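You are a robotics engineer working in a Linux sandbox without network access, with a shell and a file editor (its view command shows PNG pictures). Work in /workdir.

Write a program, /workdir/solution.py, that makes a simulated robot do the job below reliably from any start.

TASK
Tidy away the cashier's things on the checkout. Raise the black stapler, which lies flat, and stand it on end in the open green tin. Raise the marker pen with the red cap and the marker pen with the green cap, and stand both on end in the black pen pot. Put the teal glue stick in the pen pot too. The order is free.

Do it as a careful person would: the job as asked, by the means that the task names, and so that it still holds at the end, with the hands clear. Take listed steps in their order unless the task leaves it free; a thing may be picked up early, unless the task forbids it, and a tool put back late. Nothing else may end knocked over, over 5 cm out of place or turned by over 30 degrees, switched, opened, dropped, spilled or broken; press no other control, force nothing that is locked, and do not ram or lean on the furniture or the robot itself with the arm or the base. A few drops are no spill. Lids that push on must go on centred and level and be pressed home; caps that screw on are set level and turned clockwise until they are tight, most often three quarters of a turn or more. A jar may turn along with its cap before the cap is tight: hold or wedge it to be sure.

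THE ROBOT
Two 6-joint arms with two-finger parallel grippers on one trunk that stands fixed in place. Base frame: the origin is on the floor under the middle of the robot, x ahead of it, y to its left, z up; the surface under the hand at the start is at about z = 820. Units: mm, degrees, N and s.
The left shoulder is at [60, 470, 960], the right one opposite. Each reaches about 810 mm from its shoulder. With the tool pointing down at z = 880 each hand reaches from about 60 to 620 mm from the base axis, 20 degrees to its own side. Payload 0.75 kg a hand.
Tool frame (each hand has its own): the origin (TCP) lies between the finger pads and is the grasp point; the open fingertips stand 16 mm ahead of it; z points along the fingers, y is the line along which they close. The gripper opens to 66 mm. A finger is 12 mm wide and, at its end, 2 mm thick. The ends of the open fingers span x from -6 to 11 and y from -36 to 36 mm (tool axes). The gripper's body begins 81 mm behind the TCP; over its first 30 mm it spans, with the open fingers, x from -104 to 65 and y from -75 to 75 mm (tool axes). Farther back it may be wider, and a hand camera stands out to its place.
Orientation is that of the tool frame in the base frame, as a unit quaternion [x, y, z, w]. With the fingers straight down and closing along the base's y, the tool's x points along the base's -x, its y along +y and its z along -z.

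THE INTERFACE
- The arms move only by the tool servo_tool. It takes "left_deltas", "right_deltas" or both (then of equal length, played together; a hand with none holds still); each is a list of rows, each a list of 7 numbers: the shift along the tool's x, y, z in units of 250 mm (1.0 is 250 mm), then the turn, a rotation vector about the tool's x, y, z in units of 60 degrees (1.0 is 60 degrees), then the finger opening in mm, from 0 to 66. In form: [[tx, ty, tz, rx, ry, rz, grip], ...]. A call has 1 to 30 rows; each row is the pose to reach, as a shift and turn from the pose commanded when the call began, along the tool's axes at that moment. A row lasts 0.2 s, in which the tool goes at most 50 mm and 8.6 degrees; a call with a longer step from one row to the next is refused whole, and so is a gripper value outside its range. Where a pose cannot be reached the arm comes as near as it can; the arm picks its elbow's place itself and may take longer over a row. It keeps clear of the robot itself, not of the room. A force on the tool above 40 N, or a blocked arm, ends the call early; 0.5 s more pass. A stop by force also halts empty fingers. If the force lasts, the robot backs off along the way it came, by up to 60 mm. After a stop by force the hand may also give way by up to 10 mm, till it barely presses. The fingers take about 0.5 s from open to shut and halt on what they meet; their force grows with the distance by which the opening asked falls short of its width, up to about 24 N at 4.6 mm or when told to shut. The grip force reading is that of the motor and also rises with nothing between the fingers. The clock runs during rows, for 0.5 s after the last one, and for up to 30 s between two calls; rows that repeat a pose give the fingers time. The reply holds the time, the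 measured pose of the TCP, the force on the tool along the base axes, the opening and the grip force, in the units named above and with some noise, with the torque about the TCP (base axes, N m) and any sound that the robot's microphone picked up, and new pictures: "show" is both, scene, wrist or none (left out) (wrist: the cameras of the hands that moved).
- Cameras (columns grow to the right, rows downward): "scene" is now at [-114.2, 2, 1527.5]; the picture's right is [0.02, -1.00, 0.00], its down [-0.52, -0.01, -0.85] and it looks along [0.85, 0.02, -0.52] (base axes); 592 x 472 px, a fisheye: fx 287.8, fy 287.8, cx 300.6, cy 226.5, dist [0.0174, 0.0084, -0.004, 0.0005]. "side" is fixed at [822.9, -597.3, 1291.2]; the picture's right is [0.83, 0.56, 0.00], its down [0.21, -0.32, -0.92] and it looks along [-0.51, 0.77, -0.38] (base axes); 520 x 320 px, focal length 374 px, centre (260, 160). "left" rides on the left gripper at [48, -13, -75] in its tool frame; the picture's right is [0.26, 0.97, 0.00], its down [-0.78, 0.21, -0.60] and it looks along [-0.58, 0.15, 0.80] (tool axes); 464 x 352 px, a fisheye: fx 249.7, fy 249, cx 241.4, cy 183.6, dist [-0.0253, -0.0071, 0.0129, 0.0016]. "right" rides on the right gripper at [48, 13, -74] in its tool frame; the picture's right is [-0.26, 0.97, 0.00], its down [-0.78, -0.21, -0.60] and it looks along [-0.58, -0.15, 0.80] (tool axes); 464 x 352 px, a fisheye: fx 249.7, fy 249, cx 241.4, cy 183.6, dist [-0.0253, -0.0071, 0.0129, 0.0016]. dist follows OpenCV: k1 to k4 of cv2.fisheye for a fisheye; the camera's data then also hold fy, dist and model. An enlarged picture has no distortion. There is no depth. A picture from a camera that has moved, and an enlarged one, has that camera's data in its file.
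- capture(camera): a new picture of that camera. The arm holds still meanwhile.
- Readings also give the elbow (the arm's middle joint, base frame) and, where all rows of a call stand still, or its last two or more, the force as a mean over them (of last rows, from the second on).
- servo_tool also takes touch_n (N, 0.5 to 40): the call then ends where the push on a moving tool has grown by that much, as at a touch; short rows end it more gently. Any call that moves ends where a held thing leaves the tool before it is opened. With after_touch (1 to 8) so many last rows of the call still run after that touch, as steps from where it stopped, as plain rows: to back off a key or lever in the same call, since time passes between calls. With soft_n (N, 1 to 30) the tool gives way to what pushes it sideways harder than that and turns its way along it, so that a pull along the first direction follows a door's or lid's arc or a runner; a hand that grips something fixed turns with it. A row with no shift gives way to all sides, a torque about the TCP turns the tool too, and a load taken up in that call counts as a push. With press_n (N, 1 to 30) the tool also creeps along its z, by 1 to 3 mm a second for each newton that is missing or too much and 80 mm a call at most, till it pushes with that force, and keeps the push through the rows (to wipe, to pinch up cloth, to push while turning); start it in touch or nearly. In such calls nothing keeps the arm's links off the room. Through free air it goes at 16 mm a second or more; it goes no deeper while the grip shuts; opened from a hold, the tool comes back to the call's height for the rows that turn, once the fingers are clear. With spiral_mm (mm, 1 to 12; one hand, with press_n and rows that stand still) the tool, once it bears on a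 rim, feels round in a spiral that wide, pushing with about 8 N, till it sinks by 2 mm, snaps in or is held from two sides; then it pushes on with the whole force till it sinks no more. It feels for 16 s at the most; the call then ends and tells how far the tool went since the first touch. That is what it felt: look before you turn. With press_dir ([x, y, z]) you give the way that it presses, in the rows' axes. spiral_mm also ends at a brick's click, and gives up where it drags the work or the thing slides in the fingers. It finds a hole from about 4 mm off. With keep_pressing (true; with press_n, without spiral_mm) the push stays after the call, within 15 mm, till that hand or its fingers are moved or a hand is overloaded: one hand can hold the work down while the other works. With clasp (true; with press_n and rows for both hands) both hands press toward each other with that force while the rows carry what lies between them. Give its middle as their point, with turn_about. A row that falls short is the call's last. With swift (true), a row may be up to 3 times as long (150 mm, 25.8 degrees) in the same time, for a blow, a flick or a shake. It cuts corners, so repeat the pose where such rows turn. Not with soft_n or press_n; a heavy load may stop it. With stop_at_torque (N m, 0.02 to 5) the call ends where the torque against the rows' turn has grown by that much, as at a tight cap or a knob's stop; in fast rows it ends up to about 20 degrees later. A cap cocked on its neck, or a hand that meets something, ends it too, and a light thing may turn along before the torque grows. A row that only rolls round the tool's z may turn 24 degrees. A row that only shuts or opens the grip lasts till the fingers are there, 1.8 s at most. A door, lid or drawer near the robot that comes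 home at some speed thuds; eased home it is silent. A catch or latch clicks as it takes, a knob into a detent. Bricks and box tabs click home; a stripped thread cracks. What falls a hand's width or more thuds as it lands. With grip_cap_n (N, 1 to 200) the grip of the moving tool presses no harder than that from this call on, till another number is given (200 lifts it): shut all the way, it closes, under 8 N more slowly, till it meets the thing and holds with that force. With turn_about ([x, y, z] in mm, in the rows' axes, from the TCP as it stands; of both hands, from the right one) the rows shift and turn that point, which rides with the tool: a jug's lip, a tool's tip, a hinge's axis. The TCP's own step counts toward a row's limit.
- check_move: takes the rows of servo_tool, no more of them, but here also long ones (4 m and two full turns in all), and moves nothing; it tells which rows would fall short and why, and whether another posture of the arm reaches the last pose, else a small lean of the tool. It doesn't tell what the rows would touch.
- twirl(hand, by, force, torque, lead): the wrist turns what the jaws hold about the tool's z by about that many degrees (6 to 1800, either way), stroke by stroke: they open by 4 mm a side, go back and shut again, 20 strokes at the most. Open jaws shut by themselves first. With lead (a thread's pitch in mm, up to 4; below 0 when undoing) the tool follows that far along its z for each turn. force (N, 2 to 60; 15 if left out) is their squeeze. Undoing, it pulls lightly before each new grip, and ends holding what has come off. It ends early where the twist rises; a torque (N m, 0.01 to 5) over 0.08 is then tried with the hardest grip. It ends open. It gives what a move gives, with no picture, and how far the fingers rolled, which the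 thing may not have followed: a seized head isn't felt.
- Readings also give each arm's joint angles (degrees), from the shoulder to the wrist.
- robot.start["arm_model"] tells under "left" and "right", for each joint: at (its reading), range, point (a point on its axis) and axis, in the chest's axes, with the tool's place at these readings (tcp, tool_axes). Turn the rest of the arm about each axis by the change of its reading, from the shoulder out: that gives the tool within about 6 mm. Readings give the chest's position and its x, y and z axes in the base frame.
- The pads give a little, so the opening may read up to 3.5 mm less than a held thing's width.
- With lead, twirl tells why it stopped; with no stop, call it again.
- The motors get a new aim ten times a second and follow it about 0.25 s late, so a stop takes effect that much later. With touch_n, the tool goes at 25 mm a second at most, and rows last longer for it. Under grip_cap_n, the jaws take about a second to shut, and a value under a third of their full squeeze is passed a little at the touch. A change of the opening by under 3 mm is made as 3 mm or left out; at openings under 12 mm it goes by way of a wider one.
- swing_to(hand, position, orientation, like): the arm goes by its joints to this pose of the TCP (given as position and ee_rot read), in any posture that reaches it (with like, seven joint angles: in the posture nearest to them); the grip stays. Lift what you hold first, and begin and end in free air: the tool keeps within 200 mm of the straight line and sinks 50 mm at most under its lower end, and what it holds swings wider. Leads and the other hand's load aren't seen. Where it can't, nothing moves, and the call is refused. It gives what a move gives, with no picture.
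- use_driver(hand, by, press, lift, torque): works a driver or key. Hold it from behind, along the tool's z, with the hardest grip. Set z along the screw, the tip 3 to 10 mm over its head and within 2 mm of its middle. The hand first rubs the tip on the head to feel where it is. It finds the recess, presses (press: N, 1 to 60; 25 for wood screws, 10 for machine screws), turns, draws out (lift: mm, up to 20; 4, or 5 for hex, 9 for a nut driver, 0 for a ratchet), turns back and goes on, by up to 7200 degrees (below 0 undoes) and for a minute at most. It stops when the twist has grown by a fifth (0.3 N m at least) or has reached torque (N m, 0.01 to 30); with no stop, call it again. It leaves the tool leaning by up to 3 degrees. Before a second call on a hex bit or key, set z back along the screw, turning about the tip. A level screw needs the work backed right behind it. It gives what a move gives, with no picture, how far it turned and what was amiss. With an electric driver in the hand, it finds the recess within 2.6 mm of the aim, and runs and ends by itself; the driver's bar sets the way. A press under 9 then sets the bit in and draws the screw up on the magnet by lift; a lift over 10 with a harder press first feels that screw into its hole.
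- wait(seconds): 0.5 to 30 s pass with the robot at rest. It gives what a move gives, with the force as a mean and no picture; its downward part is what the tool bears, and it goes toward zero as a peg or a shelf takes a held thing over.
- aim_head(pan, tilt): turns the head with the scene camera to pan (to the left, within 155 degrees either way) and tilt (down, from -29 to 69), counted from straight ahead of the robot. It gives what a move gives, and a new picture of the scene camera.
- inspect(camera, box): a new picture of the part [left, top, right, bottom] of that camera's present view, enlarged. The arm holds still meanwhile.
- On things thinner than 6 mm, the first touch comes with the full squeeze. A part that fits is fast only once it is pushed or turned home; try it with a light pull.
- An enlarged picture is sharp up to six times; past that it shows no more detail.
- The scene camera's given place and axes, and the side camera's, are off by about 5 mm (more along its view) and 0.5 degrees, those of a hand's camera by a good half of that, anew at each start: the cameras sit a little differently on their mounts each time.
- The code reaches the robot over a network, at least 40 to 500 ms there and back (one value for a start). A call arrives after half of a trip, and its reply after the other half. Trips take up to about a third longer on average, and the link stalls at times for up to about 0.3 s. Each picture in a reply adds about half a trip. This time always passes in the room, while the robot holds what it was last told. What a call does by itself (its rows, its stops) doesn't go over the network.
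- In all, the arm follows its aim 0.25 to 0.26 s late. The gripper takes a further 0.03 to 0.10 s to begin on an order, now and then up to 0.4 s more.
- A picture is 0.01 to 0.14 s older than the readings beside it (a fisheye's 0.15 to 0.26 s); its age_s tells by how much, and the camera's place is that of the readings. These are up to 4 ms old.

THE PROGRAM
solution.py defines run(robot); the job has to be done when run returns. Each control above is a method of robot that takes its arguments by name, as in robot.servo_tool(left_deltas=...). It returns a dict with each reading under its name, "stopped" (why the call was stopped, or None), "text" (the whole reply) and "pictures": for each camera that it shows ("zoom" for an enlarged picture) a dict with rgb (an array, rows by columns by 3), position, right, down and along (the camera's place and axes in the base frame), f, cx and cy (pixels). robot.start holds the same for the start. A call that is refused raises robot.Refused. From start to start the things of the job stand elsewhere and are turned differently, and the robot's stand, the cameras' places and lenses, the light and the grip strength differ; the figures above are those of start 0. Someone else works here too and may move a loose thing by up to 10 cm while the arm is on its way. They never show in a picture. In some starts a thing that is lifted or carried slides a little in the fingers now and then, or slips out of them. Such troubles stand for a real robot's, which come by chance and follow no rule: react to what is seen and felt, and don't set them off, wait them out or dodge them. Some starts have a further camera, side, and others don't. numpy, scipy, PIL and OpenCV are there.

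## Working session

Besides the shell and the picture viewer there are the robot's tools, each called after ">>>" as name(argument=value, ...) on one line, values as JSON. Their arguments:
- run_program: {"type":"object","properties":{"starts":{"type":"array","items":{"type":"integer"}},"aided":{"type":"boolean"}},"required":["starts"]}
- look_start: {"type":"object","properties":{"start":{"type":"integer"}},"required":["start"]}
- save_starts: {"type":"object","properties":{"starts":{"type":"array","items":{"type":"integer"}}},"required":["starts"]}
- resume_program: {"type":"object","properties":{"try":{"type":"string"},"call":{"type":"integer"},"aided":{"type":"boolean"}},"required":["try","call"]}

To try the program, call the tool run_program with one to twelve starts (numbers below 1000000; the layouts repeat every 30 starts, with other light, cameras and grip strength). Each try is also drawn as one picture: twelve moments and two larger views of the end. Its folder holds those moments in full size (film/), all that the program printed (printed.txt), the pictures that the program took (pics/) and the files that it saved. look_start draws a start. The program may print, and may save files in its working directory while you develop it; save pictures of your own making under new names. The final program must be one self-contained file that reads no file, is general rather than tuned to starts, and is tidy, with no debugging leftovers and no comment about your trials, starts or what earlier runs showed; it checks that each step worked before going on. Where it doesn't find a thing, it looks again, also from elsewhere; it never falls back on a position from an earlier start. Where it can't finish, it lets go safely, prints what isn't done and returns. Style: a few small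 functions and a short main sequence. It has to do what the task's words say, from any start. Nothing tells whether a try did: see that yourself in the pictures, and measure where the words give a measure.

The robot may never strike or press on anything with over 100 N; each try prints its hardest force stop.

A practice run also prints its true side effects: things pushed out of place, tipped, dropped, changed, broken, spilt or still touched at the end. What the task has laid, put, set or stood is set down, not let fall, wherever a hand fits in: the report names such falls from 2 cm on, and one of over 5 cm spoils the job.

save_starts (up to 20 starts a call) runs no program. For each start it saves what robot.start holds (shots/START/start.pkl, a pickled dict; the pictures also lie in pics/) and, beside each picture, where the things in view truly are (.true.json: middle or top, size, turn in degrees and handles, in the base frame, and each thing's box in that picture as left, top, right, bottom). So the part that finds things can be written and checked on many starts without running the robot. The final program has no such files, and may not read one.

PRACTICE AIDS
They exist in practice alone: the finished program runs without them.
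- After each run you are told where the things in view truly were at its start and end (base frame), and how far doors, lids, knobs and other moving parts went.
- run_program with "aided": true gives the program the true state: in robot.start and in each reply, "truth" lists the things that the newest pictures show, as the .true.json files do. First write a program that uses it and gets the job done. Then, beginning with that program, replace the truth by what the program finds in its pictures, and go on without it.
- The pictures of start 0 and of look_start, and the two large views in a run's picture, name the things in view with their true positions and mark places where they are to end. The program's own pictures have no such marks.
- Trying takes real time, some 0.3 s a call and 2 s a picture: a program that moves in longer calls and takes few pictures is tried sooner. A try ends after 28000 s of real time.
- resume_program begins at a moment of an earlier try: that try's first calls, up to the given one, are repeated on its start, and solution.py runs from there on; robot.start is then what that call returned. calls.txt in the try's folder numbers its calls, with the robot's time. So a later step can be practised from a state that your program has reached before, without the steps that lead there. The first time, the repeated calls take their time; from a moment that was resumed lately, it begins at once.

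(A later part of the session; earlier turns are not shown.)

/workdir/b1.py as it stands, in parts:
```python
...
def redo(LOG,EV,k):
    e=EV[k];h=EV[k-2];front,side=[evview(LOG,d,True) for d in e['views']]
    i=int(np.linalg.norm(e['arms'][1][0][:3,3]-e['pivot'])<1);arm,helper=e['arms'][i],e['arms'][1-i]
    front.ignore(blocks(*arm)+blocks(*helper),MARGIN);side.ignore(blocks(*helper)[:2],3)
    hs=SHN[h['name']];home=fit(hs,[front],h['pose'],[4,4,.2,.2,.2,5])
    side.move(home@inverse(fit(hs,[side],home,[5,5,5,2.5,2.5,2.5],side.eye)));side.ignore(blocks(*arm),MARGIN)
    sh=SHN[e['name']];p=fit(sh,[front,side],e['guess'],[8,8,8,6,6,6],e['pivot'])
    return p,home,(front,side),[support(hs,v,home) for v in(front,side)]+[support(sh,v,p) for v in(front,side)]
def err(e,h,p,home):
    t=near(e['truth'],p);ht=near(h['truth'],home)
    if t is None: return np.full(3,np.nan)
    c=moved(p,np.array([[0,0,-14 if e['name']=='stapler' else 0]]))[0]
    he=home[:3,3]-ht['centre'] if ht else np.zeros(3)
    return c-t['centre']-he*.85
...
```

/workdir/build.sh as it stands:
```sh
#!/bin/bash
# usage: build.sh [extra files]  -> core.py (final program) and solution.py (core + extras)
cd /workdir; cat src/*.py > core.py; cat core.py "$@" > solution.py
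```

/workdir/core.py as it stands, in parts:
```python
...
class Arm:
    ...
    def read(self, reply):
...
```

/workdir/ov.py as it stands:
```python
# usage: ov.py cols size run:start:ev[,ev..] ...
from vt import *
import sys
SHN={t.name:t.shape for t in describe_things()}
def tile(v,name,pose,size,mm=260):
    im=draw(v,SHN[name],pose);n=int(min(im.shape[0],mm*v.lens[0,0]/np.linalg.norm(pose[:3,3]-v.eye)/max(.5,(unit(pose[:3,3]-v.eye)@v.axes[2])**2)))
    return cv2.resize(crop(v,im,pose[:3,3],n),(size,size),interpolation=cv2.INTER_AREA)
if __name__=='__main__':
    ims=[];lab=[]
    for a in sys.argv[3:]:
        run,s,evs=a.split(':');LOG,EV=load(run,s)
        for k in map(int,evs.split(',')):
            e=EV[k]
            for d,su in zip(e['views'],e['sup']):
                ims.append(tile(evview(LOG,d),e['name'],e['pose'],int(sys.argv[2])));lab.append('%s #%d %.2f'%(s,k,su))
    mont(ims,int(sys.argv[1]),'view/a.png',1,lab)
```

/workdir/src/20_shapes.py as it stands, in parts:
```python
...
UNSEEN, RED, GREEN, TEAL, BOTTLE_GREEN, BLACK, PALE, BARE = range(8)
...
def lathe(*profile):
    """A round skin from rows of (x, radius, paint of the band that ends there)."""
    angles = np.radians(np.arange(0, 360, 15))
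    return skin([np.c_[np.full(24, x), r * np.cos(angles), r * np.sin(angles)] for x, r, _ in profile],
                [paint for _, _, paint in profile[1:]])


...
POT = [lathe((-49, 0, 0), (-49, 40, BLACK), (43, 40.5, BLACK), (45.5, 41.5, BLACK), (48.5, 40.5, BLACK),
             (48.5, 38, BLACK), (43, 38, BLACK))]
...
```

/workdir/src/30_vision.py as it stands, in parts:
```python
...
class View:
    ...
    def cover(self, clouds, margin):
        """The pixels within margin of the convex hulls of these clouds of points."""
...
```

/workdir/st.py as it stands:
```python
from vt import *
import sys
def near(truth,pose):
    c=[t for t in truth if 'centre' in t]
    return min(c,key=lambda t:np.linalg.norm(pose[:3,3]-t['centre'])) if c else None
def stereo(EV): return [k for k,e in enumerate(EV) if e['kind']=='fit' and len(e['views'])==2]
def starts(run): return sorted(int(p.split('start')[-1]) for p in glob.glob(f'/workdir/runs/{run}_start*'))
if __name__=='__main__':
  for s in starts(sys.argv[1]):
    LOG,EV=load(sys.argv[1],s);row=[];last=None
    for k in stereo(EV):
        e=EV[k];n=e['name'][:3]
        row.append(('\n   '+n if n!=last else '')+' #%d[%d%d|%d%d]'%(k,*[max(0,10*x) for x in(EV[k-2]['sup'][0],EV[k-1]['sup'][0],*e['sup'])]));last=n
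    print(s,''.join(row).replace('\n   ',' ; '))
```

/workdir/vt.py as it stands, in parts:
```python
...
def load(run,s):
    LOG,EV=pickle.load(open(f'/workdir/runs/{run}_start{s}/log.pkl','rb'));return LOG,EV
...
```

View /workdir/view/a.png

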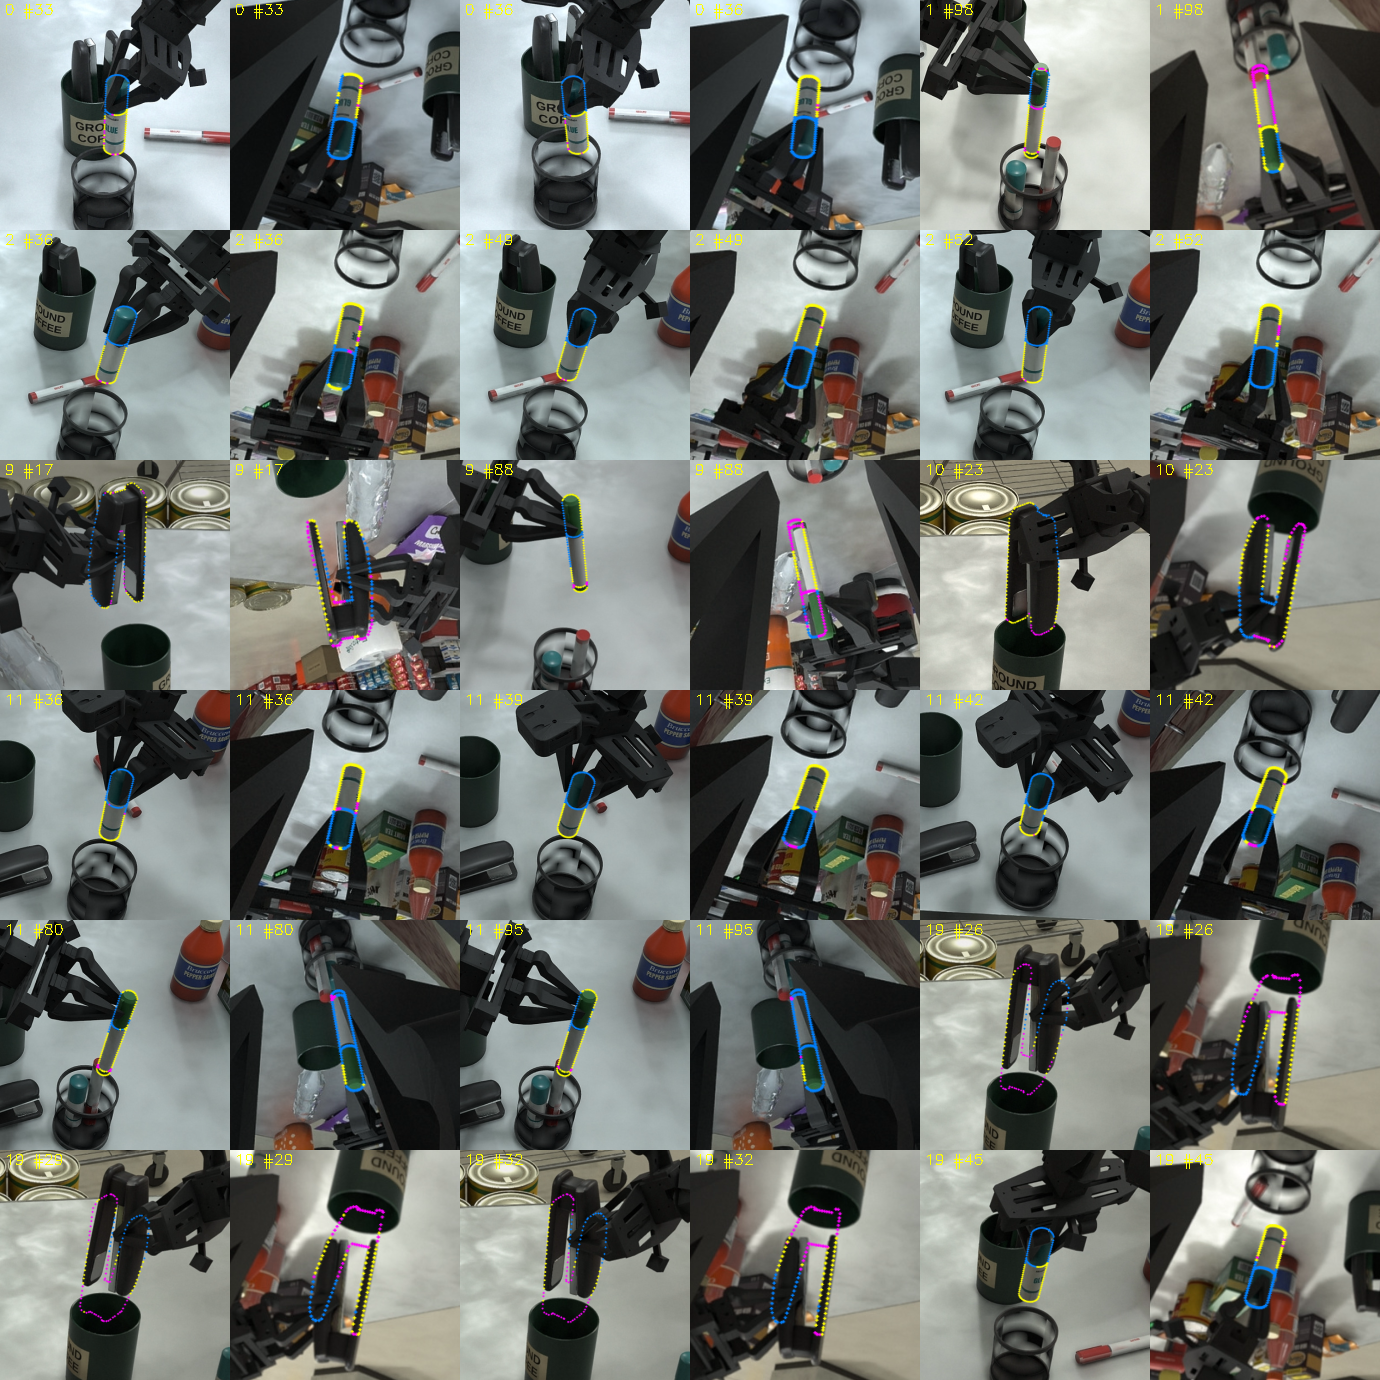

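```bash
cd /workdir; cat > ed.py <<'E'
def sub(f,a,b):
    f='/workdir/src/'+[n for n in __import__('os').listdir('/workdir/src') if n.startswith(str(f))][0]
    s=open(f).read(); assert s.count(a)==1,(f,a,s.count(a)); open(f,'w').write(s.replace(a,b))
E
python3 - <<'E'
from ed import sub
sub(30,'''        dark = cv2.dilate((self.maps[..., BLACK] > 0.3).astype(np.uint8), np.ones((5, 5))) > 0
        self.maps[self.cover(clouds, margin) & dark] = np.nan
''','''        dark = (self.maps[..., BLACK] > 0.3) & (self.maps[..., [RED, GREEN, TEAL]].max(-1) < 0.4)
        self.maps[self.cover(clouds, margin) & ndimage.binary_dilation(dark)] = np.nan
''')
E
./build.sh devwrap.py; cat > q.py <<'E'
import b1
from b1 import *
rim=((45.5,41.5,BLACK),(48.5,40.5,BLACK),(48.5,38,BLACK),(43,38,BLACK))
P={'A':[lathe((-49,0,0),(-49,40,BLACK),(-41,40,BLACK),(-41,0,BLACK)),lathe((43,40.5,0),*rim)],
'B':POT,
'old':[lathe((-48, 0, 0), (-48, 39.5, BLACK), (-41, 39.5, BLACK), (-41, 0, BLACK)),lathe((44, 39, 0), (46.5, 40, BLACK), (49, 39, BLACK), (49, 37.5, BLACK), (44, 37.5, BLACK))]}
D=[load('016',s) for s in starts('016')]
for n in ('A','A','B','old'):
    SHN['pen pot']=P[n];B=[];S=[]
    for LOG,EV in D:
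        for k in stereo(EV):
            e=EV[k]
            if e['name']=='stapler' or e['sup'][1]<.15: continue
            p,home,vs,su=redo(LOG,EV,k);B.append(err(e,EV[k-2],p,home));S.append(su)
    B=np.array(B);print(n,np.nanmedian(B,0),np.nanpercentile(np.linalg.norm(B[:,:2],axis=1),[50,80,90,95,100]),np.percentile(S,[0,10,50],axis=0).round(2).tolist())
E
python3 q.py; grep "stapler" runs/016_start19/dev.txt | head -12 | cut -c1-170
```

```text
A [0.8 0.2 1.5] [1.8 3.  3.7 4.1 5.8] [[0.42, 0.37, 0.39, 0.32], [0.49, 0.56, 0.51, 0.48], [0.6, 0.68, 0.73, 0.7]]
A [0.1 0.4 2. ] [1.8 2.7 3.2 3.7 8.9] [[0.44, 0.36, 0.27, 0.27], [0.52, 0.56, 0.48, 0.46], [0.6, 0.68, 0.73, 0.68]]
B [0.9 0.4 1.8] [2.1 3.3 4.8 5.9 8.7] [[0.5, 0.34, 0.19, 0.08], [0.55, 0.54, 0.49, 0.42], [0.63, 0.65, 0.73, 0.69]]
old [-0.2  0.6  2.1] [ 2.3  3.5  4.5  6.1 16.9] [[0.29, 0.29, 0.12, 0.29], [0.37, 0.51, 0.42, 0.44], [0.48, 0.65, 0.74, 0.69]]
   5.8 c9   find#4 stapler [427.7  61.7 850. ] d [-3.3 -4.3 -0. ] x [-9.5  3.2  0. ] sup 0.82 err [ 6.7 -7.3 14. ] tilt 0 yaw 161.0
   5.8 c10   find#5 stapler [427.6  61.8 850. ] d [10.6 -4.2  0. ] x [-9.5  3.2 -0. ] sup 0.82 err [ 6.6 -7.2 14. ] tilt 0 yaw 161.0
   5.8 c16 PLAN#12 stapler left cost 15.1 e+1 s20 t28 A RELAY [390.  45. 850.] 1.2s
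  33.5 c19   fit#13 stapler d [-10.7   0.1   3.3] rot [1.8 2.7 0.3] sup [0.84] err [-4.1 -7.1 17.3] tilt 0 yaw 161.0
  36.2 c21   fit#14 stapler d [ 1.6  2.1 -1.9] rot [-0.1 -0.3  0.2] sup [0.68] err [-2.5 -5.  15.4] tilt 0 yaw 161.0
  70.3 c44   find#17 stapler [400.2  40.8 850. ] d [10.2 -4.2  0. ] x [ 9.5  3.2 -0. ] sup 0.71 err [ 7.2 -5.2 14. ] tilt 0 yaw -159.0
  70.3 c47 PLAN#21 stapler right cost 3.9 e-1 s20 t35 B [  0. 240.  -1.] 0.7s
  86.7 c50   fit#22 stapler d [-1.2 -0.6  8.8] rot [0.7 0.5 4.7] sup [0.85] err [ 6.  -5.7 22.8] tilt 0 yaw -159.0
  89.3 c52   fit#23 stapler d [ 0.1  1.1 -0.4] rot [ 1.2 -0.5  0. ] sup [0.72] err [ 6.1 -4.7 22.3] tilt 0 yaw -159.0
 111.0 c66   fit#26 stapler d [ -0.6   2.3 -19.7] rot [-2.4 -0.5 -3.1] sup [0.35, 0.45] err [-10.9 -14.  -28.8] tilt 90 yaw -25.0
 116.0 c70   fit#29 stapler d [ 0.9 -0.2 -4.4] rot [ 5.5  3.5 -2.3] sup [0.41, 0.52] err [-12.6 -11.1 -33.5] tilt 92 yaw -52.0
 121.9 c75   fit#32 stapler d [-1.2 -0.1 -1.2] rot [0.7 2.7 0.1] sup [0.39, 0.52] err [-10.7 -14.5 -33.2] tilt 89 yaw -16.0
```

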